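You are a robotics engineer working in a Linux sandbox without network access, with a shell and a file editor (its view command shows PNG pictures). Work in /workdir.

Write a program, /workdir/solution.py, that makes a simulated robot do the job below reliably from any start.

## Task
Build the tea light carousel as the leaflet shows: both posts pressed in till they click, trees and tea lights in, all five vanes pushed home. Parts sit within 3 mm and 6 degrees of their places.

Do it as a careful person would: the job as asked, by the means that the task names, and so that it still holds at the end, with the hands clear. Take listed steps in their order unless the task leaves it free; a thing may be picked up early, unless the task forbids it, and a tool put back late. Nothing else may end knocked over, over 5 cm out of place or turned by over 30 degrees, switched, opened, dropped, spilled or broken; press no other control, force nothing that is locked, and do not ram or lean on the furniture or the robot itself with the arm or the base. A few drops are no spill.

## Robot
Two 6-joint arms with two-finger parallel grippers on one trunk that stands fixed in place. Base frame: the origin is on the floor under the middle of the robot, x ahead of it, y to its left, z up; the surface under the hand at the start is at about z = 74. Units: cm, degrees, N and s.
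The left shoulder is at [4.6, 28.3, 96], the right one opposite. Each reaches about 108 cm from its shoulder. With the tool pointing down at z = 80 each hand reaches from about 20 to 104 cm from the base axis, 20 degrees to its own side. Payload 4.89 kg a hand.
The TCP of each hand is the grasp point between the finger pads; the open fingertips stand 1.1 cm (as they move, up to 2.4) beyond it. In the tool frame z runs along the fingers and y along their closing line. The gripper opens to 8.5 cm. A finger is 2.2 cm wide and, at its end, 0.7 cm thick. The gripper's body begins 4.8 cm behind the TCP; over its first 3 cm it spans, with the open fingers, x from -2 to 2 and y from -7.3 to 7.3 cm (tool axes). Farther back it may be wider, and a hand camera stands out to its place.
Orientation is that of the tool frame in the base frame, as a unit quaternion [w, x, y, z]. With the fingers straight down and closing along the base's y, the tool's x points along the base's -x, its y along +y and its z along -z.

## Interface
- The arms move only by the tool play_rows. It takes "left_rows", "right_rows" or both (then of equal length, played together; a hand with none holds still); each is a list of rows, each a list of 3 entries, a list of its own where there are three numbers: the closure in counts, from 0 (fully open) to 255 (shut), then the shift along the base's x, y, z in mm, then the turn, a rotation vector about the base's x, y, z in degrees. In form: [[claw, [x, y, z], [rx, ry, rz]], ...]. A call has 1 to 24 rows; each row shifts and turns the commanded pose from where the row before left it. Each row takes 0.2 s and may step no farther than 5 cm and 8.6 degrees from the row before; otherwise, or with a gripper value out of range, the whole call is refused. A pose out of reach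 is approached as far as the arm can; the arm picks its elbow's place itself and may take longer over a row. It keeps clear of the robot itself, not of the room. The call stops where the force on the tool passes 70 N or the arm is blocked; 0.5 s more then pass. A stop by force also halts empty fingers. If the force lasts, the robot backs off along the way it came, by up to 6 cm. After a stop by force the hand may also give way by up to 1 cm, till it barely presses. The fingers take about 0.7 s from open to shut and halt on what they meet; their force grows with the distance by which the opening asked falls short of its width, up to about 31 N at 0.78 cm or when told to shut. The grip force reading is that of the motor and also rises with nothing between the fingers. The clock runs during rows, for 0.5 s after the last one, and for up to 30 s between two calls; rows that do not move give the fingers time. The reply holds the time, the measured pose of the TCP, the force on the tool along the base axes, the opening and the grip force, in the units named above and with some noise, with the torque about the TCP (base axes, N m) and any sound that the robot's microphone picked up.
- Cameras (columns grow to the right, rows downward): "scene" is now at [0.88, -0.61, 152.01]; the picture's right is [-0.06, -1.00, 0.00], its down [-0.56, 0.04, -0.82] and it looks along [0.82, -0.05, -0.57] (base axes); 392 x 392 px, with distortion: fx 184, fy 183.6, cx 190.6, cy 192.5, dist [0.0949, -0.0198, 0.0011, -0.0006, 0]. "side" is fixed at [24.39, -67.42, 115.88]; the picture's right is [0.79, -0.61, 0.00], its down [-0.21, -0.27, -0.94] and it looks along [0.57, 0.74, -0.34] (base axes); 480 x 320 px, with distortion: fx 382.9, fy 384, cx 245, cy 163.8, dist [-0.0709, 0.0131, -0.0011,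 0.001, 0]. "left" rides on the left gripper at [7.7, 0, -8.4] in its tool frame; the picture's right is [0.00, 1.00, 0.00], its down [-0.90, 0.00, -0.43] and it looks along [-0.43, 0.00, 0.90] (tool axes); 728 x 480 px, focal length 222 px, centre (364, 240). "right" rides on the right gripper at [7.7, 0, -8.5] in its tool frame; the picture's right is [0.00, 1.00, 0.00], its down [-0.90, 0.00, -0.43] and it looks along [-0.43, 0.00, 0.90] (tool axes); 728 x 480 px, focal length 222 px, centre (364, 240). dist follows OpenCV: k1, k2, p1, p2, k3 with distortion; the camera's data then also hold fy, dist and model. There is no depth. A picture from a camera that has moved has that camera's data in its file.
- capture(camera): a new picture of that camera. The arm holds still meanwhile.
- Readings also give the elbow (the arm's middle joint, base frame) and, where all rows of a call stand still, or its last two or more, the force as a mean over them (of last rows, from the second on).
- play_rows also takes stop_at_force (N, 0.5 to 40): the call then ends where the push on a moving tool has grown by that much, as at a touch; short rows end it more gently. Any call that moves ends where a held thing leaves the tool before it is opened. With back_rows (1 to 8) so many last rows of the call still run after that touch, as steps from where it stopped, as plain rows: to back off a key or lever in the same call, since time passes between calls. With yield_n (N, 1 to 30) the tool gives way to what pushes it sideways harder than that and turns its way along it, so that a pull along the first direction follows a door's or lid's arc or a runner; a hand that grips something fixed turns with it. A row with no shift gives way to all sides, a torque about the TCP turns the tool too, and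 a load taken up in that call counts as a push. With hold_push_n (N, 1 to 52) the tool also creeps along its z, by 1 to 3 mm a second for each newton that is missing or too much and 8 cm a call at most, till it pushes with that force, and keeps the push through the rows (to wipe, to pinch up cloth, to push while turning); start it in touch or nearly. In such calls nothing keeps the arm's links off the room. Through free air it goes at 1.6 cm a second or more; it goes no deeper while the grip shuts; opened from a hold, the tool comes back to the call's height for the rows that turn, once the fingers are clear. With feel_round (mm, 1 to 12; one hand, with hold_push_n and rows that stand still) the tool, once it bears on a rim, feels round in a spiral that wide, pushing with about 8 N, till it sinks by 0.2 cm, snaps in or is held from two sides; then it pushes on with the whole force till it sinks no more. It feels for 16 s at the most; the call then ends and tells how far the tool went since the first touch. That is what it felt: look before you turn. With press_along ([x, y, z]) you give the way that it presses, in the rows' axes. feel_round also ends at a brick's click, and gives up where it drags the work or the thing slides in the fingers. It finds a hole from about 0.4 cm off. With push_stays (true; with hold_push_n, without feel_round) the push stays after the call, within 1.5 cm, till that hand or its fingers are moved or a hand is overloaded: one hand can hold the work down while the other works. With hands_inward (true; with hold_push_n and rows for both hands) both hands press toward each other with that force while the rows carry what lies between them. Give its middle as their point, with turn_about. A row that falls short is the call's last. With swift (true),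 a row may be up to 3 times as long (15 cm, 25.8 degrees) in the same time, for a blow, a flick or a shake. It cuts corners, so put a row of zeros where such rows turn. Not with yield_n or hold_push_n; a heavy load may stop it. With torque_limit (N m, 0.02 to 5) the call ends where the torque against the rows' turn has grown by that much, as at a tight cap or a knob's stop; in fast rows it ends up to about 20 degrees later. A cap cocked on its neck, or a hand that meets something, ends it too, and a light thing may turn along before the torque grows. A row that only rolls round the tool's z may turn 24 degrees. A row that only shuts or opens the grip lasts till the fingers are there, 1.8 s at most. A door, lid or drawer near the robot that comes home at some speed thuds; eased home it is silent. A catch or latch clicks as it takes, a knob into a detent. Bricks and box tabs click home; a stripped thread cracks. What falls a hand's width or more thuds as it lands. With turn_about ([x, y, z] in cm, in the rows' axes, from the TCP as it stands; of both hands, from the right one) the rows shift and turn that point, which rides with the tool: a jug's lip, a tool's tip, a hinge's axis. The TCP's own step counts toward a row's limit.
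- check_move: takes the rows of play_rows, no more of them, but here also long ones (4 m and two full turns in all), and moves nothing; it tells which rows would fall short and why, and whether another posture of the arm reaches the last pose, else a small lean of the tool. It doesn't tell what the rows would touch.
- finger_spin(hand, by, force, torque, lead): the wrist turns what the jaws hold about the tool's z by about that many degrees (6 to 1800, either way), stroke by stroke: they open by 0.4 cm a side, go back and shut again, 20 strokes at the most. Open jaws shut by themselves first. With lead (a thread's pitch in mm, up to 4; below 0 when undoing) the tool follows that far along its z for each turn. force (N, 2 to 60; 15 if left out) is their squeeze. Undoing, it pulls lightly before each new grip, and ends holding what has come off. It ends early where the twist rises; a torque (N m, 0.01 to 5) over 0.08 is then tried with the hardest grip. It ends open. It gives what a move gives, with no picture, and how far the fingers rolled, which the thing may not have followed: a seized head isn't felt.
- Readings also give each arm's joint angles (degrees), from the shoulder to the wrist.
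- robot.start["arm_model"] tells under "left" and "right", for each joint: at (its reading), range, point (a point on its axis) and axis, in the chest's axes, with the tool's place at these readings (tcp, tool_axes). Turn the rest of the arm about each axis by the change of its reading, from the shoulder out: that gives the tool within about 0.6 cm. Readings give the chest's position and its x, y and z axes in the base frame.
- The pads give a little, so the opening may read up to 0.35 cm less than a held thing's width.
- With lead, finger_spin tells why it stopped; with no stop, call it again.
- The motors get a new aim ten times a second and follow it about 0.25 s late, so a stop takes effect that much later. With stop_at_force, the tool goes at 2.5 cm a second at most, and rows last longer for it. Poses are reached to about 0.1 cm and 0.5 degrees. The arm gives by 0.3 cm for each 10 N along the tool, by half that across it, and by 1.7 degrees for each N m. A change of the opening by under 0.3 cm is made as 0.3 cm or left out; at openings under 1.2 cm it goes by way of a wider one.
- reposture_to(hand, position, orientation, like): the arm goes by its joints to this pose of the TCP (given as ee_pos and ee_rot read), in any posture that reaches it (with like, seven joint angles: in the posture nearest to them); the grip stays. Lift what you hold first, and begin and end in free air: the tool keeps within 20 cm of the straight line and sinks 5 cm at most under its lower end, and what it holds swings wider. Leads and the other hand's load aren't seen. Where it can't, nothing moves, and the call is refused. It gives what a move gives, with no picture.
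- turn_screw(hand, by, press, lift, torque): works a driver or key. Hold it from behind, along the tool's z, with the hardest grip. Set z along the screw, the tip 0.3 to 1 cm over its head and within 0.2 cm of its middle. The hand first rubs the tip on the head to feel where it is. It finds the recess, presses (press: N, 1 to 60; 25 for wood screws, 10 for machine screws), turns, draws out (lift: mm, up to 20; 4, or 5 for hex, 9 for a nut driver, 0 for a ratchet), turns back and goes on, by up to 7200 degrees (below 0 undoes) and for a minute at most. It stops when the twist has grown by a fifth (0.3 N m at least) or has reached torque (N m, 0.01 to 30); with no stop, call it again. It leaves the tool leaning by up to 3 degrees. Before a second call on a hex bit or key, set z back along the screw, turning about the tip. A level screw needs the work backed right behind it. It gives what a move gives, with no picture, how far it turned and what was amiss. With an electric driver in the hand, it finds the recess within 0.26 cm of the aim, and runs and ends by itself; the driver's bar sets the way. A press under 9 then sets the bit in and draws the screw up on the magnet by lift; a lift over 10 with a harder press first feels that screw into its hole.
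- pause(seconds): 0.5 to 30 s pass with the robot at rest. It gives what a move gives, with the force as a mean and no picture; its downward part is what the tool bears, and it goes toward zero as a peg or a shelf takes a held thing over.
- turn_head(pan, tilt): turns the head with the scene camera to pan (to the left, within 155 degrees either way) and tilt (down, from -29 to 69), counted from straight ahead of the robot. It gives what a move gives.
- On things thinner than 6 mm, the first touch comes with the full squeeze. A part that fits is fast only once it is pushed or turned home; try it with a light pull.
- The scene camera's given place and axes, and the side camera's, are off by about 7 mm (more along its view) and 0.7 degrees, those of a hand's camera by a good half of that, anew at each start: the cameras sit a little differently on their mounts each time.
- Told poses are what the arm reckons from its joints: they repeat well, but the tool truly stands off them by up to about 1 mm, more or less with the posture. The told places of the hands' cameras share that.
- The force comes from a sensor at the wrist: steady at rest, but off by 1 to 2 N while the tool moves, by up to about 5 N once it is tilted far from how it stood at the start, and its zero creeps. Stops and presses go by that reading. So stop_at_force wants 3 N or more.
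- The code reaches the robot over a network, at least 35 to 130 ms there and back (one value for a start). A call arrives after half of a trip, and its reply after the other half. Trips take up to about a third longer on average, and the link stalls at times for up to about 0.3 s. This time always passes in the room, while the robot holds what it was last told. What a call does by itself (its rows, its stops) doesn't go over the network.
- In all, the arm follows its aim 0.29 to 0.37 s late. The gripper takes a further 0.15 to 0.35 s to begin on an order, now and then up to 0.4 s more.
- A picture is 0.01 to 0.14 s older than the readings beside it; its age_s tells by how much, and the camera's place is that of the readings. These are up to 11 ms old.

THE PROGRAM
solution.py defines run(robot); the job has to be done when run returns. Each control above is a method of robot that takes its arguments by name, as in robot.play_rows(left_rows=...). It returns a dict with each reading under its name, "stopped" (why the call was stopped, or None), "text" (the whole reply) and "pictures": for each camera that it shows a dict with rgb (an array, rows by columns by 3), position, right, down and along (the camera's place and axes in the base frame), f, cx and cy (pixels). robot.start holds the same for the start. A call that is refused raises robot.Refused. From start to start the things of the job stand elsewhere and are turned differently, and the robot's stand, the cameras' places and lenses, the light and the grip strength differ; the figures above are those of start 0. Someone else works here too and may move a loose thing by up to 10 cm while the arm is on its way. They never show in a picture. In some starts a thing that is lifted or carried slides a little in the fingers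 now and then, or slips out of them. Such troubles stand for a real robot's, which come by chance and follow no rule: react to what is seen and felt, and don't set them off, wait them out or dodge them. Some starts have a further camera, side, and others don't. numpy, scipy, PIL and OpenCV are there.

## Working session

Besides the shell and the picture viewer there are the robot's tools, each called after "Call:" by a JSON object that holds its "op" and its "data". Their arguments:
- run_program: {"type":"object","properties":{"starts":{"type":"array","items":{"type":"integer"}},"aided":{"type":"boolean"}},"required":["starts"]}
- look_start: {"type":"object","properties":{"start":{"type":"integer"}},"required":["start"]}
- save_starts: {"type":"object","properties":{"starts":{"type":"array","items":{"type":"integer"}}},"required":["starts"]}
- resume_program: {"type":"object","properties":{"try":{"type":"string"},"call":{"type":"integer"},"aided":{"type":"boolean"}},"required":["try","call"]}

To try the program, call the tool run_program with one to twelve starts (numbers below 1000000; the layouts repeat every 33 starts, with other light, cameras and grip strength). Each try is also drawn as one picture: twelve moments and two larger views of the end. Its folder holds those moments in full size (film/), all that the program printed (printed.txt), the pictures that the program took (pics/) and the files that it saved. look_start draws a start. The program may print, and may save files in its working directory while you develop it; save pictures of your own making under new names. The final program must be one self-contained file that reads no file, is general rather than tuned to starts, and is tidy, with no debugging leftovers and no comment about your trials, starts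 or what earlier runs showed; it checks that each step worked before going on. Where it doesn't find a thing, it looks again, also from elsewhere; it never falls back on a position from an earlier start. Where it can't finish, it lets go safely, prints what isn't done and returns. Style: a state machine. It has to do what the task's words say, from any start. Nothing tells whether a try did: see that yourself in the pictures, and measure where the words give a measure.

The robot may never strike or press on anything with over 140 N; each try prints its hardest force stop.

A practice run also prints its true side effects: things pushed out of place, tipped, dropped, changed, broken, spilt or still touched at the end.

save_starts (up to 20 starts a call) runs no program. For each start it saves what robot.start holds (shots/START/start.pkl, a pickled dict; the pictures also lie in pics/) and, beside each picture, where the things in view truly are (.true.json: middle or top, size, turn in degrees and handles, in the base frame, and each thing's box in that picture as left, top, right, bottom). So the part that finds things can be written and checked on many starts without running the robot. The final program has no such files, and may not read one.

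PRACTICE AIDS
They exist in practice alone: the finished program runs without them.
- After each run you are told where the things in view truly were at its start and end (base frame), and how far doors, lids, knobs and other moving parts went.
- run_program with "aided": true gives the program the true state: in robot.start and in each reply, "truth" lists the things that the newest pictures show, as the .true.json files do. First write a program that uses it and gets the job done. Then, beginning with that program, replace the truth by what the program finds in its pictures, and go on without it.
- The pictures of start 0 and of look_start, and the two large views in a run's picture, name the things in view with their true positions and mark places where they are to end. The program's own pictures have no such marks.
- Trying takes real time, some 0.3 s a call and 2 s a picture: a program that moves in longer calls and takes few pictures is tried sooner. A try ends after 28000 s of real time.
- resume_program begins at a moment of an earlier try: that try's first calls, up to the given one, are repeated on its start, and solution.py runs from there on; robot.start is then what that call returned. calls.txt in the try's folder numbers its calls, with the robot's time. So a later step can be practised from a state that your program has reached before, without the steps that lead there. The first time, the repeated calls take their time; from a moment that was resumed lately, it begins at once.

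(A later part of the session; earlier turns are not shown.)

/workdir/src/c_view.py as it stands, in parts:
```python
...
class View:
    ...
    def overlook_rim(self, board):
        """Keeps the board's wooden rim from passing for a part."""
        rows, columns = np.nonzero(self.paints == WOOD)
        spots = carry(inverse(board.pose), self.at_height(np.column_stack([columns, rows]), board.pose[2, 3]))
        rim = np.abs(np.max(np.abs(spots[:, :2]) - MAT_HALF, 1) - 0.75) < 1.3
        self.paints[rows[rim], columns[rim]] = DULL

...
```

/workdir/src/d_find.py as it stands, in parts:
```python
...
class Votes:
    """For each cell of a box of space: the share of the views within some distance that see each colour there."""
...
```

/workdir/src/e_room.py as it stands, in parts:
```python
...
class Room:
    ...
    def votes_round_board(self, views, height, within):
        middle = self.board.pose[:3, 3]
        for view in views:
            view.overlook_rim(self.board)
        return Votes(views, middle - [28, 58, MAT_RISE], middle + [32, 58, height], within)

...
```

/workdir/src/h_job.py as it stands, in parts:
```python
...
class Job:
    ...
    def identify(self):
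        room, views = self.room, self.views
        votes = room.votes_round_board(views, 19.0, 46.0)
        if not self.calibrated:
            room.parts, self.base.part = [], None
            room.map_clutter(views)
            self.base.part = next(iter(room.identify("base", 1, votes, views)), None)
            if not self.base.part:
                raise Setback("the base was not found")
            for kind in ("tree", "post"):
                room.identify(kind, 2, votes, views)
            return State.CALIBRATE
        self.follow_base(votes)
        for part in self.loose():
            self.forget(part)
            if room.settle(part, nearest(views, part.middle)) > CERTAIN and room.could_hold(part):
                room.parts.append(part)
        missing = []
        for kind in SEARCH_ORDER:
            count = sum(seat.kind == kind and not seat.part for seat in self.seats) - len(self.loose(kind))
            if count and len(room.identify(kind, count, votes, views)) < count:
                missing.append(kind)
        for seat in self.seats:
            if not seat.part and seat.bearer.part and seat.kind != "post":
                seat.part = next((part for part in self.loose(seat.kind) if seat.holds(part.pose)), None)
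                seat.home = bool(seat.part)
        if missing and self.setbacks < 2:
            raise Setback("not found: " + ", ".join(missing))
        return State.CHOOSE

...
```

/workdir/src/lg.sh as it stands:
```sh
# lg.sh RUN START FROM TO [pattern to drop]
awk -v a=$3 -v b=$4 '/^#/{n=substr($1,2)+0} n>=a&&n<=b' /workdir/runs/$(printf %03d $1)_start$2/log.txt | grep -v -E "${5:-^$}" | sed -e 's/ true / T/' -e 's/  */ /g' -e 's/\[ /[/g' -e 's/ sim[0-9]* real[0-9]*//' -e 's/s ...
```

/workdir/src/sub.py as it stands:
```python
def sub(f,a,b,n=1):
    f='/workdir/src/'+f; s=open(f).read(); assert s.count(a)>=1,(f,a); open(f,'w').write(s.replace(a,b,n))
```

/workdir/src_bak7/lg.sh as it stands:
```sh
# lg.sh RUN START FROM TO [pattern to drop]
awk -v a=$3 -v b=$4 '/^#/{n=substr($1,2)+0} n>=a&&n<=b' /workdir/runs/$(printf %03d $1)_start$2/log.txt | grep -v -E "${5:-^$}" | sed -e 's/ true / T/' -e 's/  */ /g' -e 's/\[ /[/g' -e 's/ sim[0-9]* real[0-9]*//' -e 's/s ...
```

```bash
cd /workdir/src; bash lg.sh 44 22 0 110 '^    #' 190 | head -70
```

```text
#0 FIND_BOARD #7 SURVEY #32 IDENTIFY  f0 settle base v[19, 32, 13, 26] s0.62 [84.55 0.17 75.99] t0.2 y-0 d[0.15 0.17 0.29] r0.2 T[83.9 0. 76.4] t0 y-90.0
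 f1 settle tree v[24, 22, 26, 28] s0.75 [78.88 34.61 77.4 ] t0.3 y52 d[-0.08 -0.31 0.04] r25.5 T[78.3 34.4 77.5] t0 y141.0
 f2 settle tree v[24, 26, 28, 22] s0.76 [76.13 26.86 77.31] t0.6 y44 d[-0.04 -0.46 0.35] r21.1 T[75.5 26.6 77.5] t0 y-134.0
 f3 settle post v[24, 26, 22, 28] s0.85 [90.92 33.2 81.68] t0.5 y-69 d[0.52 0. 0.48] r6.6 T[90.4 33. 81.7] t0 y-90.0
 f4 settle post v[26, 24, 32, 19] s0.72 [90.97 19.22 81.58] t0.5 y3 d[0.17 0.02 0.78] r3.3 T[90.4 19. 81.7] t0 y-90.0
#32 CALIBRATE #63 IDENTIFY  f5 best base v[19, 32, 13, 26] s0.87 [83.95 -0.03 76.18] t0.2 y0 d[0. 0.04 -0.19] r0.1 T[83.9 0. 76.4] t0 y-90.0
 f6 settle turntable v[26, 28, 24, 32] s0.83 [74.43 19.04 76.7 ] t0.5 y-90 d[0.03 0.04 0.25] r90.0 T[74.4 19. 76.8] t0 y-90.0
 f7 settle hub v[11, 13, 9, 19] s0.64 [100.48 -34.44 74.97] t1.6 y-177 d[-0.09 0.16 0.09] r13.0 T[100.4 -34.4 75. ] t0 y-15.0
 f8 settle vane v[13, 11, 15, 9] s0.89 [78.74 -24.6 75.8 ] t1.3 y0 d[-0.36 0. 0.24] r1.3 T[78.7 -24.5 75.7] t0 y0.0
 f9 settle vane v[11, 13, 9, 15] s0.89 [78.75 -31.61 75.82] t2.3 y-0 d[-0.35 0.19 0.26] r2.3 T[78.7 -31.5 75.7] t0 y0.0
 f10 settle vane v[13, 11, 19, 32] s0.88 [89.75 -17.59 75.75] t1.6 y0 d[-0.55 0.21 0.19] r1.6 T[89.7 -17.5 75.7] t0 y0.0
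 f11 settle vane v[11, 13, 9, 15] s0.87 [89.75 -31.58 75.83] t2.0 y-0 d[-0.15 -0.18 -0.13] r2.0 T[89.7 -31.5 75.7] t0 y0.0
 f12 settle vane v[13, 11, 19, 15] s0.88 [89.74 -24.59 75.84] t2.9 y0 d[-0.16 0.01 0.28] r2.9 T[89.7 -24.5 75.7] t0 y0.0
 f13 settle tree v[24, 26, 28, 22] s0.76 [75.52 26.7 77.41] t1.5 y-6 d[-0.08 0.1 0.45] r6.4 T[75.5 26.6 77.5] t0 y-134.0
 f14 settle tree v[24, 22, 26, 28] s0.75 [78.31 34.44 77.48] t0.2 y73 d[-0.3 -0.49 1.06] r42.9 T[78.3 34.4 77.5] t0 y141.0
 f15 settle light v[15, 13, 11, 9] s0.89 [67.21 -22.51 75.83] t6.0 y10 d[0.01 0.09 0.27] r11.7 T[67.1 -22.4 75.7] t0 y-40.0
 f16 settle light v[17, 15, 13, 19] s0.88 [67.02 -10.91 75.98] t4.0 y2 d[-0.18 0.09 0.42] r4.5 T[67. -10.8 75.7] t0 y-158.0
 f17 settle post v[24, 26, 22, 28] s0.84 [90.4 33.03 81.65] t0.2 y-71 d[-0. 0.03 0.49] r6.3 T[90.4 33. 81.7] t0 y-90.0
 f18 settle post v[24, 26, 28, 22] s0.60 [89.08 28.43 74.94] t89.2 y5 d[0.68 -0.17 -1.02] r178.4 T[90.4 33. 81.7] t0 y-90.0
 f19 settle post v[26, 24, 32, 19] s0.86 [90.44 19.04 81.62] t0.1 y-3 d[0.44 -0.36 0.45] r2.8 T[90.4 19. 81.7] t0 y-90.0
 f20 settle spindle v[24, 26, 32, 28] s0.75 [90.43 26.04 82.25] t0.1 y39 d[0.03 0.24 -0.11] r39.3 T[90.4 26. 82.4] t0 y-90.0
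 !!! SETBACK in IDENTIFY 1
#63 RECOVER #63 SURVEY #88 IDENTIFY  f21 best base v[75, 88, 73, 86] s0.83 [83.95 -0.01 76.23] t0.2 y0 d[-0. 0.02 0.05] r0.0 T[83.9 0. 76.4] t0 y-90.0
 f22 settle turntable v[82, 84, 86, 88] s0.84 [74.43 19.02 76.71] t0.2 y-90 d[-0. -0.02 0.01] r0.5 T[74.4 19. 76.8] t0 y-90.0
 f23 settle hub v[67, 69, 75, 71] s0.67 [100.5 -34.45 74.89] t4.7 y-118 d[0.02 -0.02 -0.08] r59.1 T[100.4 -34.4 75. ] t0 y-15.0
 f24 settle vane v[69, 71, 67, 75] s0.90 [78.74 -24.59 75.76] t2.7 y0 d[-0. 0.01 -0.04] r1.7 T[78.7 -24.5 75.7] t0 y0.0
 f25 settle vane v[67, 69, 71, 65] s0.89 [78.75 -31.59 75.79] t1.6 y0 d[-0.01 0.02 -0.03] r3.6 T[78.7 -31.5 75.7] t0 y0.0
 f26 settle vane v[69, 75, 67, 73] s0.88 [89.75 -17.58 75.79] t2.0 y0 d[-0. 0. 0.04] r3.5 T[89.7 -17.5 75.7] t0 y0.0
 f27 settle vane v[67, 69, 71, 75] s0.87 [89.76 -31.6 75.8 ] t3.3 y-0 d[0.01 -0.02 -0.04] r2.0 T[89.7 -31.5 75.7] t0 y0.0
 f28 settle vane v[69, 67, 75, 71] s0.88 [89.75 -24.6 75.8 ] t1.8 y0 d[0.01 -0.01 -0.04] r1.1 T[89.7 -24.5 75.7] t0 y0.0
 f29 settle tree v[82, 84, 80, 78] s0.77 [75.55 26.6 77.41] t1.3 y-3 d[0.04 -0.1 -0. ] r4.4 T[75.5 26.6 77.5] t0 y-134.0
 f30 settle tree v[80, 82, 84, 78] s0.81 [78.32 34.43 77.47] t0.8 y77 d[0.01 -0. -0.01] r3.9 T[78.3 34.4 77.5] t0 y141.0
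 f31 settle light v[71, 73, 69, 75] s0.90 [67.18 -22.55 75.9 ] t0.2 y13 d[-0.02 -0.03 0.07] r6.7 T[67.1 -22.4 75.7] t0 y-40.0
 f32 settle light v[73, 71, 75, 86] s0.89 [67.03 -10.9 75.84] t3.0 y0 d[0.02 0.01 -0.14] r5.5 T[67. -10.8 75.7] t0 y-158.0
 f33 settle post v[80, 82, 84, 78] s0.84 [90.42 33.05 81.66] t0.2 y-73 d[0.03 0.02 0.01] r2.5 T[90.4 33. 81.7] t0 y-90.0
 f34 settle post v[82, 88, 80, 84] s0.82 [90.42 19.06 81.62] t0.1 y1 d[-0.01 0.02 0.01] r4.3 T[90.4 19. 81.7] t0 y-90.0
 f35 settle spindle v[82, 80, 88, 84] s0.75 [90.42 26.05 82.25] t0.1 y27 d[-0.01 0. -0.08] r12.3 T[90.4 26. 82.4] t0 y-90.0
 !!! SETBACK in IDENTIFY 2
#88 RECOVER #88 SURVEY 
```

```bash
cd /workdir/src; cat c_view.py; sed -n 1,80p b_shapes.py
```

```text
# --------------------------------------------------------------------------- pictures and fitting

MOUNT = frame(turn([0, -25.5, 0]) @ turn([0, 0, 90]), (7.68, -0.01, -8.39))
MAT_COLOUR = np.log([90.0, 120.0, 165.0])


def log_colours(rgb):
    return np.log(cv2.GaussianBlur(rgb.astype(np.float32), (0, 0), 0.7) + 6)


def bluish(logs):
    return (logs[..., 2] - logs[..., 0] > 0.3) & (logs[..., 2] - logs[..., 1] > 0.08)


class Eye:
    """What is known about one hand's camera: its pose in the tool frame and its colour cast."""

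    def __init__(self):
        self.mount = MOUNT.copy()
        self.cast = np.zeros(3)

    def balance(self, views):
        """Takes the colour cast from the blue mat."""
        logs = np.concatenate([log_colours(view.rgb)[::3, ::3] for view in views])
        mat = logs[bluish(logs) & (logs[..., 2] > 4.3)]
        if len(mat) > 500:
            self.cast = np.median(mat, 0) - MAT_COLOUR


class View:
    """One picture of a hand camera."""

    def __init__(self, picture, eye, width):
        axes = np.column_stack([picture[axis] for axis in ("right", "down", "along")])
        camera = frame(Rotation.from_matrix(axes).as_matrix(), picture["position"])
        self.eye, self.tool, self.width = eye, camera @ inverse(MOUNT), width
        self.f, self.centre = picture["f"], np.array([picture["cx"], picture["cy"]]) - 0.5
        self.rgb = picture["rgb"].astype(np.float32)

    @cached_property
    def paints(self):
        """Each pixel's colour class."""
        red, green, blue = np.moveaxis(log_colours(self.rgb) - self.eye.cast, -1, 0)
        a, b = red - green, blue - green
        rules = {BLUE: (b - a > 0.36) & (b > 0.14),
                 GREEN: (a < -0.17) & (b < -0.04),
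                 RED: (a > 0.22) & (b > -0.35 * a),
                 YELLOW: (b < -0.3) & (b < -0.12 - 2.3 * a),
                 BROWN: (a > 0.11 - 0.5 * b) & (a > 0.13),
                 WOOD: (b - a < -0.055) & (green > 4.1),
                 WHITE: green > 4.9}
        paints = np.select(list(rules.values()), list(rules), DULL).astype(np.uint8)
        rows, columns = np.mgrid[0:paints.shape[0]:4, 0:paints.shape[1]:4] + 1.5
        far = self.pose[:3, 3] + 30 * self.rays(np.column_stack([columns.ravel(), rows.ravel()]))
        hidden = ~self.shows(far).reshape(rows.shape)
        paints[np.kron(hidden, np.ones((4, 4), bool))[:paints.shape[0], :paints.shape[1]]] = UNSEEN
        return paints

    def overlook_rim(self, board):
        """Keeps the board's wooden rim from passing for a part."""
        rows, columns = np.nonzero(self.paints == WOOD)
        spots = carry(inverse(board.pose), self.at_height(np.column_stack([columns, rows]), board.pose[2, 3]))
        rim = np.abs(np.max(np.abs(spots[:, :2]) - MAT_HALF, 1) - 0.75) < 1.3
        self.paints[rows[rim], columns[rim]] = DULL

    @property
    def pose(self):
        return self.tool @ self.eye.mount

    def project(self, points):
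        local = carry(inverse(self.pose), points)
        return self.centre + self.f * local[..., :2] / np.maximum(local[..., 2:], 1e-3)

    def rays(self, pixels):
        flat = (np.asarray(pixels, float) - self.centre) / self.f
        return unit(np.concatenate([flat, np.ones_like(flat[..., :1])], -1) @ self.pose[:3, :3].T)

    def at_height(self, pixels, z):
        rays, origin = self.rays(pixels), self.pose[:3, 3]
        return origin + rays * ((z - origin[2]) / np.minimum(rays[..., 2:], -1e-3))

    def frames(self, pixels, border=3):
        size = np.array(self.rgb.shape[1::-1])
        return np.all((pixels >= border) & (pixels < size - border), -1)

    def shows(self, points):
        """Which points lie in the picture and are not behind the fingers."""
        hidden = behind_gripper(self.eye.mount[:3, 3], carry(inverse(self.tool), points), self.width)
        return self.frames(self.project(points)) & ~hidden

    def colours(self, pixels):
        pixels = pixels.astype(np.float32)
        return cv2.remap(self.rgb, pixels[..., 0], pixels[..., 1], cv2.INTER_CUBIC, borderMode=cv2.BORDER_REPLICATE)


class Match:
    """The picture's edges that lie across the edges of a posed shape."""

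    def __init__(self, shape, pose, view, span, others=()):
        self.view = view
        points, tangents, outward, kinds = shape.seen_from(carry(inverse(pose), view.pose[:3, 3]))
        world = carry(pose, points)
        pixels = view.project(world)
        along = view.project(carry(pose, points + 0.01 * tangents)) - pixels
        keep = view.shows(world) & (np.linalg.norm(along, axis=1) > 0.02)
        for other in others:
            keep[keep] = ~other.hides(view.pose[:3, 3], world[keep])
        self.points, self.kinds, pixels, along = points[keep], kinds[keep], pixels[keep], unit(along[keep])
        self.count = len(pixels)
        if not self.count:
            return
        across = along[:, ::-1] * [1, -1]
        out = view.project(carry(pose, self.points + 0.01 * outward[keep])) - pixels
        self.across = across * np.where(np.sum(across * out, 1) < 0, -1, 1)[:, None]
        self.pixels = pixels
        offsets = np.arange(-round(2 * span) - 5, round(2 * span) + 6) * 0.5
        line = pixels[:, None] + offsets[None, :, None] * self.across[:, None]
        profile = np.maximum(sum(view.colours(line + s * along[:, None]) for s in (-0.8, 0.0, 0.8)) / 3, 0)
        slope = np.linalg.norm(ndimage.gaussian_filter1d(profile, 1.0, axis=1, order=1), axis=2)
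        before, here, after = slope[:, 4:-6], slope[:, 5:-5], slope[:, 6:-4]
        peak = (here > before) & (here >= after)
        self.offsets = offsets[5:-5] + 0.25 * (before - after) / np.minimum(before - 2 * here + after, -1e-6) * peak
        inner, outer = (profile[:, :-10] + profile[:, 2:-8]) / 2, (profile[:, 8:-2] + profile[:, 10:]) / 2
        light_in, light_out = inner.sum(2) + 40, outer.sum(2) + 40
        tint = np.linalg.norm((inner + 13) / light_in[..., None] - (outer + 13) / light_out[..., None], axis=2)
        step = np.log(light_out / light_in)
        kind = self.kinds[:, None]
        strength = np.where(kind == HOLE, 1.6 * np.maximum(-step, 0) + 2 * tint * (step < 0),
                            6 * tint + np.where(kind == CREASE, 1.2, 0.5) * np.abs(step))
        sharp = np.clip(here / (0.1 * np.linalg.norm(outer - inner, axis=2) + 1), 0, 1) ** 2
        self.strength = peak * sharp * np.tanh(strength) ** 2 * view.frames(line[:, 5:-5], 1)

    def residuals(self, pose, sigma):
        """For each sample: how far its likeliest edge lies, the weight of that, and the sample in camera axes."""
        world = carry(pose, self.points)
        gaps = self.offsets - np.sum((self.view.project(world) - self.pixels) * self.across, 1)[:, None]
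        likely = self.strength * np.exp(-0.5 * (gaps / sigma) ** 2)
        best = likely.argmax(1)[:, None]
        weight = np.take_along_axis(likely, best, 1)[:, 0]
        local = carry(inverse(self.view.pose), world)
        slope = np.column_stack([self.across, -np.sum(self.across * local[:, :2], 1) / local[:, 2]])
        return np.take_along_axis(gaps, best, 1)[:, 0], weight / (weight + 0.08), local, slope * self.view.f / local[:, 2:]


class Thing:
    """A shape at a pose."""

    def __init__(self, kind, pose):
        self.kind, self.pose, self.shape = kind, pose, SHAPES[kind]
        low = (self.shape.blocks[:, :3] - self.shape.blocks[:, 3:6] - self.shape.blocks[:, 6:] * [1, 1, 0]).min(0)
        high = (self.shape.blocks[:, :3] + self.shape.blocks[:, 3:6] + self.shape.blocks[:, 6:] * [1, 1, 0]).max(0)
        self.centre, self.half = (low + high) / 2, (high - low) / 2

    @property
    def middle(self):
        return carry(self.pose, self.centre)

    @property
    def tilt(self):
        return angle_between(self.pose[:3, 2], UP)

    def clearance(self, points, radii=0.0, cap=4.0):
        """Distance of balls from this thing, up to cap."""
        local = carry(inverse(self.pose), points)
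        radii = np.broadcast_to(radii, local.shape[:-1])
        near = (np.abs(local - self.centre) - self.half).max(-1) < cap + radii
        gaps = np.full(near.shape, cap)
        gaps[near] = np.minimum(self.shape.distance(local[near]) - radii[near], cap)
        return gaps

    def hides(self, eye, points):
        """Which points this thing hides from eye."""
        sight = unit(eye - points)
        radius = np.linalg.norm(self.half)
        depth = np.sum((self.middle - points) * sight, 1)
        hidden = (np.linalg.norm(self.middle - points - depth[:, None] * sight, axis=1) < radius) & (depth > -radius)
        steps = np.maximum(depth[hidden, None] + np.arange(-radius, radius, 0.2), 0.15)
        rays = points[hidden, None] + steps[..., None] * sight[hidden, None]
        hidden[hidden] = (self.clearance(rays, cap=0.2) < 0.02).any(1)
        return hidden


class Group:
    """Things that are fitted as one shape; their poses are given in the group's frame."""

    def __init__(self, members):
        self.members = members

    def seen_from(self, eye):
        found = []
        for thing in self.members:
            points, tangents, outward, kinds = thing.shape.seen_from(carry(inverse(thing.pose), eye))
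            points, R = carry(thing.pose, points), thing.pose[:3, :3]
            keep = np.ones(len(points), bool)
            for other in self.members:
                if other is not thing:
                    keep[keep] = ~other.hides(eye, points[keep])
            found.append((points[keep], tangents[keep] @ R.T, outward[keep] @ R.T, kinds[keep]))
        return [np.concatenate(column) for column in zip(*found)]


FINE = (2.0, 1.3, 0.9, 0.7)
WIDE = (6.0, 4.0, 3.0) + FINE
PIXEL_NOISE = 1.5


def nudged(pose, step):
    """The pose shifted by step[:3] and turned about its origin by step[3:]."""
    return frame(turn(step[3:6]) @ pose[:3, :3], pose[:3, 3] + step[:3])


def leeway(shift, tilt, spin=None, axes=None):
    """How far a pose may be off, in cm and degrees along the given axes, as an information matrix."""
    sigmas = np.concatenate([np.broadcast_to(shift, 3), np.broadcast_to(tilt, 2), [np.max(tilt) if spin is None else spin]])
    both = np.kron(np.eye(2), np.eye(3) if axes is None else axes[:3, :3])
    return both @ np.diag(sigmas ** -2.0) @ both.T


def equations(match, pose, sigma):
    """Weighted pixel gaps, and their slopes by the pose and by the camera's mount."""
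    gaps, weights, local, slope = match.residuals(pose, sigma)
    root = np.sqrt(weights) / max(PIXEL_NOISE, sigma)
    world = slope @ match.view.pose[:3, :3].T
    by_pose = np.hstack([world, np.radians(np.cross(match.points @ pose[:3, :3].T, world))])
    by_mount = -np.hstack([slope, np.radians(np.cross(local, slope))])
    return gaps * root, by_pose * root[:, None], by_mount * root[:, None]


def fit(shape, guess, views, prior, sigmas=FINE, others=()):
    """The pose near guess at which the shape's edges best meet those in the views, and the share that does."""
    pose = guess
    for sigma in sigmas:
        matches = [m for m in (Match(shape, pose, view, 2.5 * sigma + 1, others) for view in views) if m.count]
        if not matches:
            return pose, 0.0
        for _ in range(3):
            off = np.concatenate([guess[:3, 3] - pose[:3, 3], turn_of(guess[:3, :3] @ pose[:3, :3].T)])
            normal, pull = prior.copy(), prior @ off
            for match in matches:
                gaps, slopes, _ = equations(match, pose, sigma)
                normal += slopes.T @ slopes
                pull += slopes.T @ gaps
            pose = nudged(pose, np.linalg.solve(normal, pull))
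    weights = np.concatenate([match.residuals(pose, 0.7)[1] for match in matches])
    return pose, float(weights.sum() / max(len(weights), 25))


def fit_mount(eye, things, views):
    """Finds the camera's mount, together with the poses of level things, from views with different turns."""
    first, guesses = eye.mount.copy(), [thing.pose for thing in things]
    size = 6 * (len(things) + 1)
    for sigma in (7.0, 5.0, 4.0, 3.0, 2.0, 1.5, 1.0, 0.8):
        matches = [(i, Match(thing.shape, thing.pose, view, 2.5 * sigma + 1)) for i, thing in enumerate(things) for view in views]
        for _ in range(3):
            normal, pull = np.zeros((size, size)), np.zeros(size)
            back = inverse(eye.mount) @ first
            offs = [np.concatenate([back[:3, 3], turn_of(back[:3, :3])])]
            offs += [np.concatenate([g[:3, 3] - t.pose[:3, 3], turn_of(g[:3, :3] @ t.pose[:3, :3].T)]) for g, t in zip(guesses, things)]
            for k, off in enumerate(offs):
                prior = leeway(1.0, 0.03, 3.0) if k else leeway(0.6, 0.6)
                normal[6 * k:6 * k + 6, 6 * k:6 * k + 6] = prior
                pull[6 * k:6 * k + 6] = prior @ off
            for i, match in matches:
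                if match.count:
                    gaps, by_pose, by_mount = equations(match, things[i].pose, sigma)
                    slopes = np.zeros((len(gaps), size))
                    slopes[:, :6], slopes[:, 6 * i + 6:6 * i + 12] = by_mount, by_pose
                    normal += slopes.T @ slopes
                    pull += slopes.T @ gaps
            step = np.linalg.solve(normal, pull).reshape(-1, 6)
            eye.mount = eye.mount @ frame(turn(step[0, 3:]), step[0, :3])
            for thing, change in zip(things, step[1:]):
                thing.pose = nudged(thing.pose, change)
    return min(np.mean(match.residuals(things[0].pose, 0.7)[1]) if match.count else 0.0 for i, match in matches if i == 0)


# --------------------------------------------------------------------------- shapes

OUTLINE, CREASE, HOLE, PAINT = range(4)
WOOD, WHITE, RED, GREEN, YELLOW, BROWN, BLUE, DULL, UNSEEN = range(9)


class Shape:
    """A rigid thing: edges that a camera can find, solids that hide them, and blocks to keep clear of.

    Each edge sample holds its point, tangent, the normals of its two faces, the way out of the
    material, and its kind.
    """

    def __init__(self, spacing=0.18):
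        self.spacing = spacing
        self.edges = np.zeros((0, 16))
        self.cones = []
        self.lathes = []
        self.prisms = []
        self.blocks = np.zeros((0, 7))
        self.reach = 0.0

    def add(self, points, tangents, normal_a, normal_b, outward, kind):
        columns = np.broadcast_arrays(points, unit(tangents), normal_a, normal_b, unit(outward))
        self.edges = np.vstack([self.edges, np.hstack(columns + (np.full((len(points), 1), kind),))])
        self.reach = max(self.reach, 2 * np.linalg.norm(points, axis=1).max())

    def ring(self, centre, radius, normal_a, normal_b, kind):
        """A level circle; the normals are given as (radial, up)."""
        phi = np.linspace(0, 2 * np.pi, max(24, int(2 * np.pi * radius / self.spacing)), endpoint=False)
        out = np.stack([np.cos(phi), np.sin(phi), 0 * phi], 1)
        a, b = (n[0] * out + n[1] * UP for n in (normal_a, normal_b))
        self.add(np.asarray(centre) + radius * out, np.cross(UP, out), a, b, -out if kind == HOLE else a + b, kind)
        return self

    def hole(self, centre, radius, facing=1):
        return self.ring(centre, radius, (0, facing), (0, facing), HOLE)

    def line(self, a, b, normal_a, normal_b, outward, kind):
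        a, b = np.asarray(a, float), np.asarray(b, float)
        count = max(1, int(round(np.linalg.norm(b - a) / self.spacing)))
        self.add(a + np.outer((np.arange(count) + 0.5) / count, b - a), b - a, normal_a, normal_b, outward, kind)
        return self

    def lathe(self, profile, at=(0.0, 0.0), creases=(), plain=()):
        """A turned solid with the given (radius, height) profile, listed from the bottom up."""
        profile = np.array([(0, profile[0][1])] + list(profile) + [(0, profile[-1][1])], float)
        steps = np.diff(profile, axis=0)
        normals = unit(np.stack([steps[:, 1], -steps[:, 0]], 1))
        for i, (radius, z) in enumerate(profile[1:-1]):
            convex = steps[i, 0] * steps[i + 1, 1] - steps[i, 1] * steps[i + 1, 0] > 0
            if radius > 0.1 and i not in plain and (convex or i in creases):
                self.ring((*at, z), radius, normals[i], normals[i + 1], CREASE if i in creases else OUTLINE)
        for a, b, normal in zip(profile[:-1], profile[1:], normals):
            if b[1] - a[1] > 0.15:
                count = max(1, int(round(np.linalg.norm(b - a) / self.spacing)))
                for s in (np.arange(count) + 0.5) / count:
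                    self.cones.append((*at, *(a + s * (b - a)), *normal))
        self.lathes.append((np.array(at), profile[1:-1, 1] + 1e-6 * np.arange(len(profile) - 2), profile[1:-1, 0]))
        self.reach = max(self.reach, 2 * (np.linalg.norm(profile, axis=1).max() + np.linalg.norm(at)))
        return self

    def prism(self, corners, bottom, top, top_kind=OUTLINE):
        """An upright solid over a polygon that is listed counter-clockwise."""
        corners = np.array(corners, float)
        for a, b in zip(corners, np.roll(corners, -1, 0)):
            side = unit([b[1] - a[1], a[0] - b[0], 0])
            self.line((*a, top), (*b, top), side, UP, side + UP, top_kind)
            self.line((*a, bottom), (*b, bottom), side, -UP, side - UP, OUTLINE)
        self.prisms.append((corners, bottom, top))
        return self

    def block(self, bottom, top, radius=0.0, half=(0.0, 0.0), at=(0.0, 0.0)):
        """An upright box with rounded corners; with no half sizes, a cylinder."""
        self.blocks = np.vstack([self.blocks, [*at, (bottom + top) / 2, *half, (top - bottom) / 2, radius]])
        return self

    def distance(self, points):
        """Signed distance of points from the blocks."""
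```

View /workdir/runs/044_start22/v028.png

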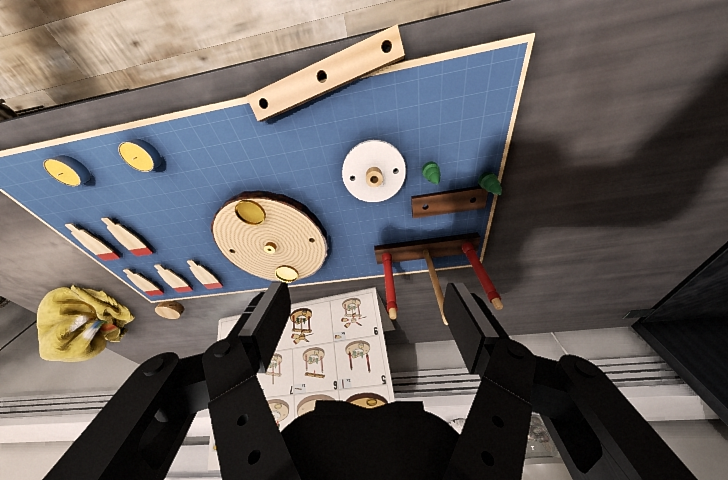

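```bash
cd /workdir/src; python3 - <<'E'
from sub import sub
sub('c_view.py','''    def overlook_rim(self, board):
        """Keeps the board's wooden rim from passing for a part."""
''','''    def overlook_rim(self, board):
        """Keeps the board's wooden rim from passing for the spindle."""
''')
sub('e_room.py','''        for view in views:
            view.overlook_rim(self.board)
        return Votes(''','''        return Votes(''')
sub('h_job.py','''            if count and len(room.identify(kind, count, votes, views)) < count:
''','''            if count and kind == "spindle":
                for view in views:
                    view.overlook_rim(room.board)
                votes = room.votes_round_board(views, 19.0, 46.0)
            if count and len(room.identify(kind, count, votes, views)) < count:
''')
E
bash lg.sh 44 1 113 175 '^zz' 170 | grep -v -E 'settle (vane|post|light|hub|spindle)' | head -70
```

```text
#113 IDENTIFY  f44 best base v[100, 113, 94, 107] s0.84 [83.98 0.11 76.3 ] t0.3 y-0 d[0.02 -0.01 0.01] r0.1 T[83.9 0. 76.4] t0 y-90.0
 f45 settle turntable v[92, 94, 90, 96] s0.79 [72.86 26.26 76.57] t1.1 y-74 d[-0.03 0. 0.05] r0.8 T[72.8 26.1 76.5] t0 y-74.0
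 f52 settle tree v[94, 92, 113, 100] s0.73 [81.59 17.57 77.43] t1.1 y-1 d[-0.02 -0.01 0. ] r2.0 T[81.5 17.4 77.5] t0 y31.0
 f53 settle tree v[92, 90, 94, 96] s0.68 [85.64 43.81 74.92] t98.2 y-39 d[0.04 0.02 -0.07] r11.8 T[85.5 43.5 74.9] t99 y-39.0
 f58 settle bridge v[96, 111, 98, 94] s0.57 [60.65 5.95 75. ] t94.1 y84 d[-0.07 -1.65 -0.44] r119.8 T[62.6 6.8 75.2] t18 y-84.0
 f59 settle bridge v[96, 111, 98, 94] s0.41 [60.79 9.96 74.37] t89.0 y89 d[0.07 0.36 -1.43] r111.1 T[62.6 6.8 75.2] t18 y-84.0
 f60 settle bridge v[98, 111, 96, 113] s0.42 [60.79 6.8 74.84] t87.1 y88 d[-0.09 0.8 -1.76] r66.6 T[62.6 6.8 75.2] t18 y-84.0
 f61 settle bridge v[96, 111, 94, 98] s0.43 [60.83 11.36 73.84] t89.8 y89 d[0.11 -0.24 -1.6 ] r111.7 T[62.6 6.8 75.2] t18 y-84.0
 f62 settle bridge v[98, 111, 96, 113] s0.40 [60.21 5.56 78.86] t93.7 y87 d[-0.19 0.76 -0.13] r96.6 T[62.6 6.8 75.2] t18 y-84.0
 f63 settle bridge v[100, 107, 113, 94] s0.41 [105.12 -6.98 79.84] t9.9 y-6 d[1.86 0.7 -1.63] r22.1 T[62.6 6.8 75.2] t18 y-84.0
#113 CHOOSE  plan left turntable [72.86 26.26 76.57] -> [83.98 0.1 77.8 ] cost 0.2 pitch 30
#114 AIM  f74 best base v[116, 118] s0.82 [83.97 0.14 76.37] t0.3 y-0 d[-0.01 0.03 0.07] r0.1 T[83.9 0. 76.4] t0 y-90.0
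#118 FIND  f75 settle turntable v[120, 122] s0.80 [72.81 26.24 76.51] t0.7 y-74 d[-0.05 -0.02 -0.07] r0.4 T[72.8 26.1 76.5] t0 y-74.0
#122 PICK  f76 fit turntable v[124] s0.82 [72.81 26.24 76.51] t0.8 y-74 d[-0. -0. 0.01] r0.4 T[72.8 26.1 76.5] t0 y-74.0
 f77 fit turntable v[120, 122, 124] s0.81 [72.81 26.24 76.51] t0.8 y-74 d[-0. -0. 0.] r0.2 T[72.8 26.1 76.5] t0 y-74.0
 f78 fit turntable v[128] s0.85 [72.78 26.21 79.08] t0.7 y-74 d[0.09 -0.02 0.07] r0.5 T[72.8 26.1 79. ] t1 y-74.0
#128 TRANSPORT #129 ALIGN  f79 fit turntable v[131] s0.68 [83.89 0.18 80.43] t0.7 y-90 d[0.04 -0.03 -0.03] r0.2 T[83.9 0. 80.4] t1 y-90.0
 f80 best base v[131] s0.83 [83.93 0.15 76.37] t0.3 y0 d[-0.04 0.01 -0. ] r0.1 T[83.9 0. 76.4] t0 y-90.0
 target [83.29 0.5 82.43] way [-0. -0. 1.]
#131 INSERT  #132 l 5 [83.29, 0.44, 82.72] [-0.81, -0.41, -0.03] w 2.13 
 #133 l 16 [83.28, 0.44, 82.52] [-0.8, -0.5, 0.4] w 2.03 STOP5
 #134 l 5 [83.26, 0.45, 83.51] [-0.8, -0.11, 0.08] w 2.03 
 !!! MISS turntable
#134 ALIGN  f81 fit turntable v[136] s0.60 [83.8 0.17 80.4 ] t0.6 y-90 d[-0. -0. -0.01] r0.3 T[83.7 0. 80.4] t1 y-95.0
 f82 best turntable v[136] s0.68 [83.79 0.18 80.41] t1.1 y-93 d[-0.02 0.01 0. ] r2.8 T[83.7 0. 80.4] t1 y-95.0
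 f83 best base v[136] s0.83 [83.95 0.14 76.37] t0.3 y0 d[-0.02 0. 0. ] r0.1 T[83.9 0. 76.4] t0 y-90.0
 target [83.34 0.5 82.45] way [-0. -0. 1.]
#136 INSERT  #137 l 5 [83.26, 0.6, 82.72] [-0.82, 0.06, 0.13] w 2.03 
 #138 l 16 [83.24, 0.62, 82.52] [-0.8, -0.3, 1.6] w 2.03 STOP5
 #139 l 5 [83.22, 0.51, 83.52] [-1.35, 0.05, 0.42] w 2.03 
 !!! MISS turntable
#139 ALIGN  f84 fit turntable v[141] s0.60 [83.86 0.2 80.38] t0.4 y-90 d[0. -0. 0.] r0.2 T[83.8 0.1 80.4] t0 y-95.0
 f85 best turntable v[141] s0.67 [83.85 0.2 80.39] t0.7 y-93 d[-0.01 0. 0.01] r2.7 T[83.8 0.1 80.4] t0 y-95.0
 f86 best base v[141] s0.82 [83.94 0.13 76.37] t0.3 y0 d[-0.04 -0.01 0. ] r0.1 T[83.9 0. 76.4] t0 y-90.0
 target [83.32 0.49 82.45] way [-0. -0.01 1. ]
#141 INSERT  #142 l 5 [83.47, 0.41, 82.78] [-0.88, 0.18, -0.42] w 2.03 
 #143 l 16 [83.44, 0.43, 82.37] [-1.4, -0.3, 0.0] w 2.03 STOP4
 #144 l 5 [83.43, 0.44, 83.45] [-0.79, 0.33, -0.5] w 2.03 
 !!! MISS turntable
#144 ALIGN  f87 fit turntable v[146] s0.61 [83.89 0.2 80.44] t0.4 y-90 d[-0.01 0. 0.01] r0.2 T[83.8 0.1 80.4] t1 y-95.0
 f88 best turntable v[146] s0.67 [83.87 0.2 80.45] t0.8 y-92 d[-0.02 0.01 0.01] r2.3 T[83.8 0.1 80.4] t1 y-95.0
 f89 best base v[146] s0.83 [83.94 0.13 76.37] t0.3 y0 d[-0.03 -0.01 0. ] r0.1 T[83.9 0. 76.4] t0 y-90.0
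 target [83.33 0.5 82.44] way [-0. -0. 1.]
#146 INSERT  #147 l 5 [83.3, 0.64, 82.76] [-0.71, 0.16, 0.29] w 2.03 
 #148 l 16 [83.3, 0.66, 82.52] [-0.6, -0.2, 1.0] w 2.03 STOP5
 #149 l 5 [83.27, 0.64, 83.47] [-0.94, -0.29, -0.74] w 2.03 
 !!! MISS turntable
#149 ALIGN  f90 fit turntable v[151] s0.62 [83.81 0.14 80.45] t0.5 y-90 d[-0.01 0. 0. ] r0.2 T[83.8 0. 80.4] t1 y-95.0
 f91 best turntable v[151] s0.67 [83.8 0.15 80.46] t0.8 y-92 d[-0.01 0.01 0.01] r2.2 T[83.8 0. 80.4] t1 y-95.0
 f92 best base v[151] s0.83 [83.94 0.13 76.37] t0.3 y0 d[-0.03 -0.01 0. ] r0.0 T[83.9 0. 76.4] t0 y-90.0
 target [83.33 0.5 82.44] way [-0. -0. 1.]
#151 INSERT  #152 l 5 [83.2, 0.47, 82.65] [-0.58, -0.13, 0.69] w 2.03 
 #153 l 16 [83.21, 0.46, 82.53] [-0.6, -0.1, 1.0] w 2.03 STOP5
 #154 l 5 [83.2, 0.48, 83.53] [-0.61, -0.4, -0.25] w 2.03 
 !!! MISS turntable
#154 ALIGN  f93 fit turntable v[156] s0.62 [83.8 0.15 80.42] t0.5 y-90 d[0. -0. 0.] r0.2 T[83.8 0. 80.4] t1 y-95.0
 f94 best turntable v[156] s0.66 [83.79 0.15 80.42] t0.8 y-92 d[-0.01 0. 0.01] r2.1 T[83.8 0. 80.4] t1 y-95.0
 f95 best base v[156] s0.82 [83.95 0.12 76.37] t0.3 y0 d[-0.03 -0.02 0. ] r0.1 T[83.9 0. 76.4] t0 y-90.0
 target [83.33 0.5 82.44] way [-0. -0. 1.]
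#156 INSERT  #157 l 5 [83.48, 0.55, 82.66] [-0.97, -0.39, 0.15] w 2.03 
 #158 l 16 [83.51, 0.56, 82.53] [-1.1, -0.6, 1.0] w 2.03 STOP4
 #159 l 5 [83.5, 0.56, 83.5] [-1.34, -0.39, -0.53] w 2.03 
 !!! MISS turntable
#159 ALIGN  f96 fit turntable v[161] s0.63 [83.88 0.12 80.45] t0.1 y-90 d[-0. -0. 0.] r0.2 T[83.8 0. 80.4] t0 y-95.0
 f97 best turntable v[161] s0.66 [83.87 0.13 80.45] t0.3 y-92 d[-0.01 0. 0. ] r2.0 T[83.8 0. 80.4] t0 y-95.0
 f98 best base v[161] s0.83 [83.96 0.13 76.37] t0.3 y0 d[-0.01 -0.01 0. ] r0.0 T[83.9 0. 76.4] t0 y-90.0
 target [83.35 0.5 82.44] way [-0. -0.01 1. ]
#161 INSERT  #162 l 5 [83.37, 0.35, 82.69] [-0.94, -0.15, -0.08] w 2.03 
 #163 l 16 [83.41, 0.4, 82.35] [-1.3, 0.2, 0.1] w 2.03 STOP5
 #164 l 5 [83.35, 0.35, 83.46] [-0.89, -0.18, -0.41] w 2.03 
```

```bash
cd /workdir/src; sed -n 150,304p b_shapes.py; bash lg.sh 44 1 175 300 '^ *f[0-9]' 150 | grep -E 'STOP|SETB|plan|target' | head -60
```

```text
TREE_PEG, POST_PEG, POST_SHOULDER, POST_LENGTH = 0.7, 1.2, 12.2, 13.4
BRIDGE_THICKNESS = 1.0
SPINDLE_LENGTH, SPINDLE_FOOT = 15.0, 1.81
HUB_RADIUS, HUB_HEIGHT, HUB_BORE = 2.6, 2.0, 1.3
SLOT_HEIGHT, SLOT_SLANT, SLOT_DEPTH = 1.0, 30.0, 1.33
VANE_LENGTH, TAB = 8.2, 1.45
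VANE_SAG = frame(turn([0, 2.2, -3.0]), (0, 0.04, 0.03))    # how a vane hangs in the play of its slot


def base_shape():
    """Origin in the middle of the top face; x runs through the cups and y through the post holes."""
    shape = Shape(0.08).lathe([(0.89, 0), (0.89, BEARING_TOP)], creases=(1,)).hole((0, 0, BEARING_TOP), 0.3)
    shape.block(-BASE_RISE, 0, 9.3).block(0, BEARING_TOP, 0.9)
    for sign in (-1, 1):
        shape.spacing = 0.08
        shape.hole((0, sign * POST_SPAN, 0), 0.485)
        shape.spacing = 0.4
        shape.lathe([(2.09, 0), (2.09, CUP_RIM)], at=(sign * CUP_SPAN, 0)).block(0, CUP_RIM, 2.1, at=(sign * CUP_SPAN, 0))
    return shape


def turntable_shape():
    """Origin in the middle of the disc's underside; x runs through the trees' holes."""
    shape = Shape(0.2).lathe([(0.25, -PIN), (0.25, 0), (4.19, 0), (4.19, DISC - 0.06), (4.13, DISC)], plain=(0,))
    shape.spacing = 0.1
    shape.lathe([(1.075, DISC), (1.075, BOSS)], creases=(0, 1)).hole((0, 0, BOSS), 0.5)
    shape.hole((TREE_SPAN, 0, DISC), 0.385).hole((-TREE_SPAN, 0, DISC), 0.385)
    return shape.block(-PIN, 0, 0.25).block(0, DISC, 4.2).block(DISC, BOSS, 1.08)


def tree_shape():
    shape = Shape(0.1).lathe([(0.35, 0), (0.35, TREE_PEG), (1.08, TREE_PEG), (1.08, 1.63), (0.82, 1.92), (0.95, 2.07),
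                              (0.78, 3.0), (0.62, 3.25), (0.67, 3.4), (0.56, 3.95), (0.03, 5.19)])
    return shape.block(0, TREE_PEG, 0.35).block(TREE_PEG, 2.4, 1.08).block(2.4, 4.0, 0.85).block(4.0, 5.2, 0.5)


def light_shape():
    """The cup mirrors its surroundings, so only its rim and the wax are looked for."""
    shape = Shape(0.12).ring((0, 0, 1.5), 1.9, (0, 1), (0, 1), PAINT)
    return shape.block(0, 1.55, 1.9).block(1.55, 2.2, 0.1)


def post_shape():
    shape = Shape(0.15).lathe([(0.35, 0), (0.45, 0.12), (0.45, POST_PEG), (0.87, POST_PEG), (0.87, 2.05), (0.6, 2.5),
                               (0.69, 2.8), (0.69, 11.2), (0.6, 11.4), (0.78, 11.9), (0.78, POST_SHOULDER),
                               (0.47, POST_SHOULDER), (0.47, 13.1), (0.3, POST_LENGTH)])
    return shape.block(0, POST_LENGTH, 0.47).block(POST_PEG, 2.4, 0.88).block(2.4, POST_SHOULDER, 0.76)


def bridge_shape():
    """x runs along the bar."""
    shape = Shape(0.2).prism([(-8.7, -1.3), (8.7, -1.3), (8.7, 1.3), (-8.7, 1.3)], 0, BRIDGE_THICKNESS)
    shape.spacing = 0.08
    for x, radius in ((-POST_SPAN, 0.5), (0, 0.58), (POST_SPAN, 0.5)):
        shape.hole((x, 0, BRIDGE_THICKNESS), radius)
    return shape.block(0, BRIDGE_THICKNESS, half=(8.7, 1.3))


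def spindle_shape():
    top = SPINDLE_LENGTH
    return Shape(0.15).lathe([(0.38, 0), (0.48, 0.12), (0.48, top - 0.12), (0.38, top)]).block(0, top, 0.5)


END_FOR_END = frame(turn([180, 0, 0]), SPINDLE_LENGTH * UP)


def slot_frame(index):
    """A slot's mouth in the hub's frame: x points outward and z is the normal of the vane that it takes."""
    return yawed(72 * index) @ frame(turn([SLOT_SLANT, 0, 0]), (HUB_RADIUS, 0, SLOT_HEIGHT))


def hub_shape():
    r, h = HUB_RADIUS, HUB_HEIGHT
    shape = Shape(0.16).lathe([(r - 0.09, 0), (r, 0.09), (r, h - 0.09), (r - 0.09, h)]).block(0, h, r)
    corners = np.array([(-0.62, -0.16), (0.62, -0.16), (0.62, 0.16), (-0.62, 0.16)])
    for index in range(5):
        slot = slot_frame(index)
        for a, b in zip(corners, np.roll(corners, -1, 0)):
            count = int(np.linalg.norm(b - a) / 0.07)
            flat = a + np.outer((np.arange(count) + 0.5) / count, b - a)
            points = carry(slot, np.column_stack([0 * flat[:, 0], flat]))
            points -= np.outer(r - np.sqrt(2 * r * r - np.sum(points[:, :2] ** 2, 1)), slot[:3, 0])
            normal = unit(points * [1, 1, 0])
            inward = slot[:3, :3] @ [0, a[1] - b[1], b[0] - a[0]]
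            shape.add(points, np.gradient(points, axis=0), normal, normal, inward, HOLE)
    return shape


def vane_shape():
    """Origin in the middle of the tab's end; x runs along the blade."""
    half = [(0, 0.47), (0.2, 0.6), (TAB, 0.6), (TAB, 0.93), (TAB + 0.25, 1.18), (4.47, 1.8), (7.95, 1.79), (VANE_LENGTH, 1.59)]
    shape = Shape(0.12).prism([(x, -y) for x, y in half] + half[::-1], -0.15, 0.15)
    shape.line((6.6, -1.5, 0.15), (6.6, 1.5, 0.15), UP, UP, (1, 0, 0), PAINT)
    shape.block(-0.15, 0.15, half=(0.75, 0.6), at=(0.75, 0)).block(-0.15, 0.15, half=(0.75, 1.4), at=(2.2, 0))
    return shape.block(-0.15, 0.15, half=(2.62, 1.8), at=(5.58, 0))


SHAPES = {"board": Shape().block(-MAT_RISE, 0, half=MAT_HALF + BOARD_RIM),
          "base": base_shape(), "turntable": turntable_shape(), "tree": tree_shape(), "light": light_shape(),
          "post": post_shape(), "bridge": bridge_shape(), "spindle": spindle_shape(), "hub": hub_shape(),
          "vane": vane_shape()}


# --------------------------------------------------------------------------- the gripper

PAD_HALF = 1.1


def fingertip(width):
    """How far the fingertips stand beyond the TCP."""
    return np.sqrt(5.75 ** 2 - (width / 2 - 0.57) ** 2) - 3.32


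def gripper_bars(width):
    """One half of the gripper as bars: two (y, z) ends, half the width along x and half the thickness."""
    y, tip = width / 2, fingertip(width)
    knuckle = (5.4 + 0.1 * width, -6.1 - 0.3 * width)
    return [((y + 0.37, tip), (y + 0.37, tip - 3.8), PAD_HALF, 0.37),
            ((y + 0.55, tip - 1.0), (y + 1.15, tip - 4.6), 1.0, 0.45),
            ((y + 0.3, tip - 4.5), (y + 3.1, tip - 5.2), 1.0, 0.65),
            ((y + 0.9, tip - 3.9), (1.32, -7.75), 1.9, 0.65),
            ((y + 2.4, tip - 4.5), knuckle, 1.4, 0.75),
            ((1.3, -5.1), (1.3, -9.0), 1.8, 1.3)]


def gripper_balls(width):
    """Balls (x, y, z, radius) in the tool frame that stand for the hand with its camera; the pads' corners come first."""
    balls = [(x, side * (width / 2 + y), fingertip(width), 0) for x in (-PAD_HALF, PAD_HALF) for y in (0, 0.72) for side in (-1, 1)]
    for a, b, half, thick in gripper_bars(width):
        a, b = np.array(a), np.array(b)
        a = a + unit(b - a) * min(thick, 0.6)
        for s in np.linspace(0, 1, 1 + int(np.linalg.norm(b - a) / (1.9 * thick))):
            y, z = a + s * (b - a)
            for x in np.linspace(-1, 1, 2 + (half > 2.2 * thick)) * (half - 0.8 * thick):
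                balls += [(x, y, z, thick), (x, -y, z, thick)]
    balls += [(0, 0, z, 4.0) for z in (-11.0, -13.5, -16.0, -18.5)] + [(0, 0, -21.0, 4.3), (0, 0, -24.5, 5.2)]
    balls += [(0, y, -8.6, 2.0) for y in (-3.8, 3.8)] + [(5.4, 0, -11.0, 1.4), (-4.0, 0, -11.5, 1.2)]
    balls += [(8.25 + 0.9 * x, y, -9.55 + 0.43 * x, 1.55) for x in (-1.0, 1.0) for y in (-1.0, 1.0)]
    return np.array(balls)


def behind_gripper(eye, points, width, margin=0.12):
    """Which points the gripper hides from eye, all in the tool frame."""
    hidden = np.zeros(len(points), bool)
    for a, b, half, thick in gripper_bars(width):
        for side in (-1, 1):
            a3, b3 = np.array([0, side * a[0], a[1]]), np.array([0, side * b[0], b[1]])
            along = unit(b3 - a3)
            axes = np.array([[1, 0, 0], np.cross(along, [1, 0, 0]), along])
            size = np.array([half, thick, np.linalg.norm(b3 - a3) / 2]) + margin
            start, way = axes @ (eye - (a3 + b3) / 2), (points - eye) @ axes.T + 1e-9
            enter, leave = (-np.sign(way) * size - start) / way, (np.sign(way) * size - start) / way
            hidden |= enter.max(1) < np.minimum(leave.min(1), 1)
    return hidden

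 #178 l 16 [83.45, 0.47, 82.41] [-0.9, 0.3, 0.3] w 2.03 STOP5
#179 ALIGN  target [83.32 0.52 82.42] way [-0. -0. 1.]
 #183 l 16 [83.44, 0.42, 82.35] [-1.7, -0.3, -0.5] w 2.03 STOP5
#184 ALIGN  target [83.29 0.53 82.43] way [-0. -0. 1.]
 #188 l 16 [83.1, 0.65, 82.52] [-0.4, -0.5, 1.0] w 2.03 STOP5
#189 ALIGN  target [83.27 0.53 82.43] way [-0. -0. 1.]
 #193 l 16 [83.41, 0.43, 82.37] [-0.9, 0.1, -0.6] w 2.03 STOP5
#194 ALIGN  target [83.28 0.53 82.42] way [-0. -0. 1.]
 #198 l 16 [83.41, 0.73, 82.51] [-0.9, -0.7, 1.2] w 2.03 STOP5
#199 ALIGN  target [83.28 0.51 82.42] way [-0. -0. 1.]
 #203 l 16 [83.17, 0.29, 82.52] [-1.0, -0.4, 0.6] w 2.03 STOP4
#204 ALIGN  target [83.3 0.52 82.42] way [-0. -0. 1.]
 #208 l 16 [83.28, 0.76, 82.49] [-0.6, -0.6, 0.6] w 2.03 STOP5
#209 ALIGN  target [83.29 0.51 82.42] way [-0. -0. 1.]
 #213 l 16 [83.12, 0.32, 82.5] [-1.2, -0.7, 1.0] w 2.03 STOP5
#214 ALIGN  target [83.28 0.54 82.42] way [-0. -0. 1.]
 #218 l 16 [83.54, 0.7, 82.53] [-0.7, -0.5, 1.1] w 2.03 STOP4
#219 ALIGN  target [83.28 0.5 82.42] way [-0. -0.01 1. ]
 #223 l 16 [83.32, 0.27, 82.51] [-0.5, -0.6, 0.8] w 2.03 STOP4
#224 ALIGN  target [83.26 0.48 82.42] way [-0. -0.01 1. ]
 #228 l 16 [83.0, 0.71, 82.49] [-0.4, -0.7, 1.4] w 2.03 STOP4
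#229 ALIGN  target [83.26 0.49 82.41] way [-0. -0. 1.]
 #233 l 16 [82.96, 0.56, 82.53] [-0.5, -0.4, 0.6] w 2.03 STOP4
#234 ALIGN  target [83.27 0.49 82.42] way [-0. -0. 1.]
 #238 l 16 [83.63, 0.46, 82.5] [-0.7, -0.4, 1.0] w 2.03 STOP4
#239 ALIGN  target [83.28 0.5 82.41] way [-0. -0. 1.]
 #243 l 16 [83.54, 0.22, 82.5] [-0.8, -0.5, 1.2] w 2.03 STOP5
 !!! SETBACK in INSERT 3
#244 RECOVER #244 TRANSPORT #245 ALIGN  target [68.79 9.36 79.38] way [0. 0. 1.]
 #249 l 10 [68.78, 9.3, 79.49] [-0.7, -0.3, 1.4] w 2.03 STOP4
#249 RELEASE  !!! SETBACK in RELEASE 4
#252 CHOOSE  plan left turntable [69.38 8.95 76.55] -> [83.93 0.14 77.87] cost 0.2 pitch 30
#252 AIM #256 FIND #260 PICK #266 TRANSPORT #267 ALIGN  target [83.31 0.49 82.43] way [-0. -0. 1.]
 #271 l 16 [83.37, 0.43, 81.6] [-0.4, -0.5, 0.7] w 2.03 STOP10
#271 RELEASE #274 CHECK #278 CHOOSE  plan left tree [85.64 43.81 74.92] -> [69.97 -9. 76.21] cost 2.1 pitch 87
#278 FIND #282 PICK #288 TRANSPORT #292 ALIGN  target [68.41 -9. 77.8 ] way [0. 0. 1.]
 #296 l 10 [68.45, -8.98, 77.73] [-1.3, -0.2, 1.2] w 2.2 STOP5
#296 RELEASE  !!! SETBACK in RELEASE 1
#299 CHOOSE  plan right tree [67.43 -8.98 75.73] -> [83.56 -2.74 77.93] cost 3.9 pitch 54
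```

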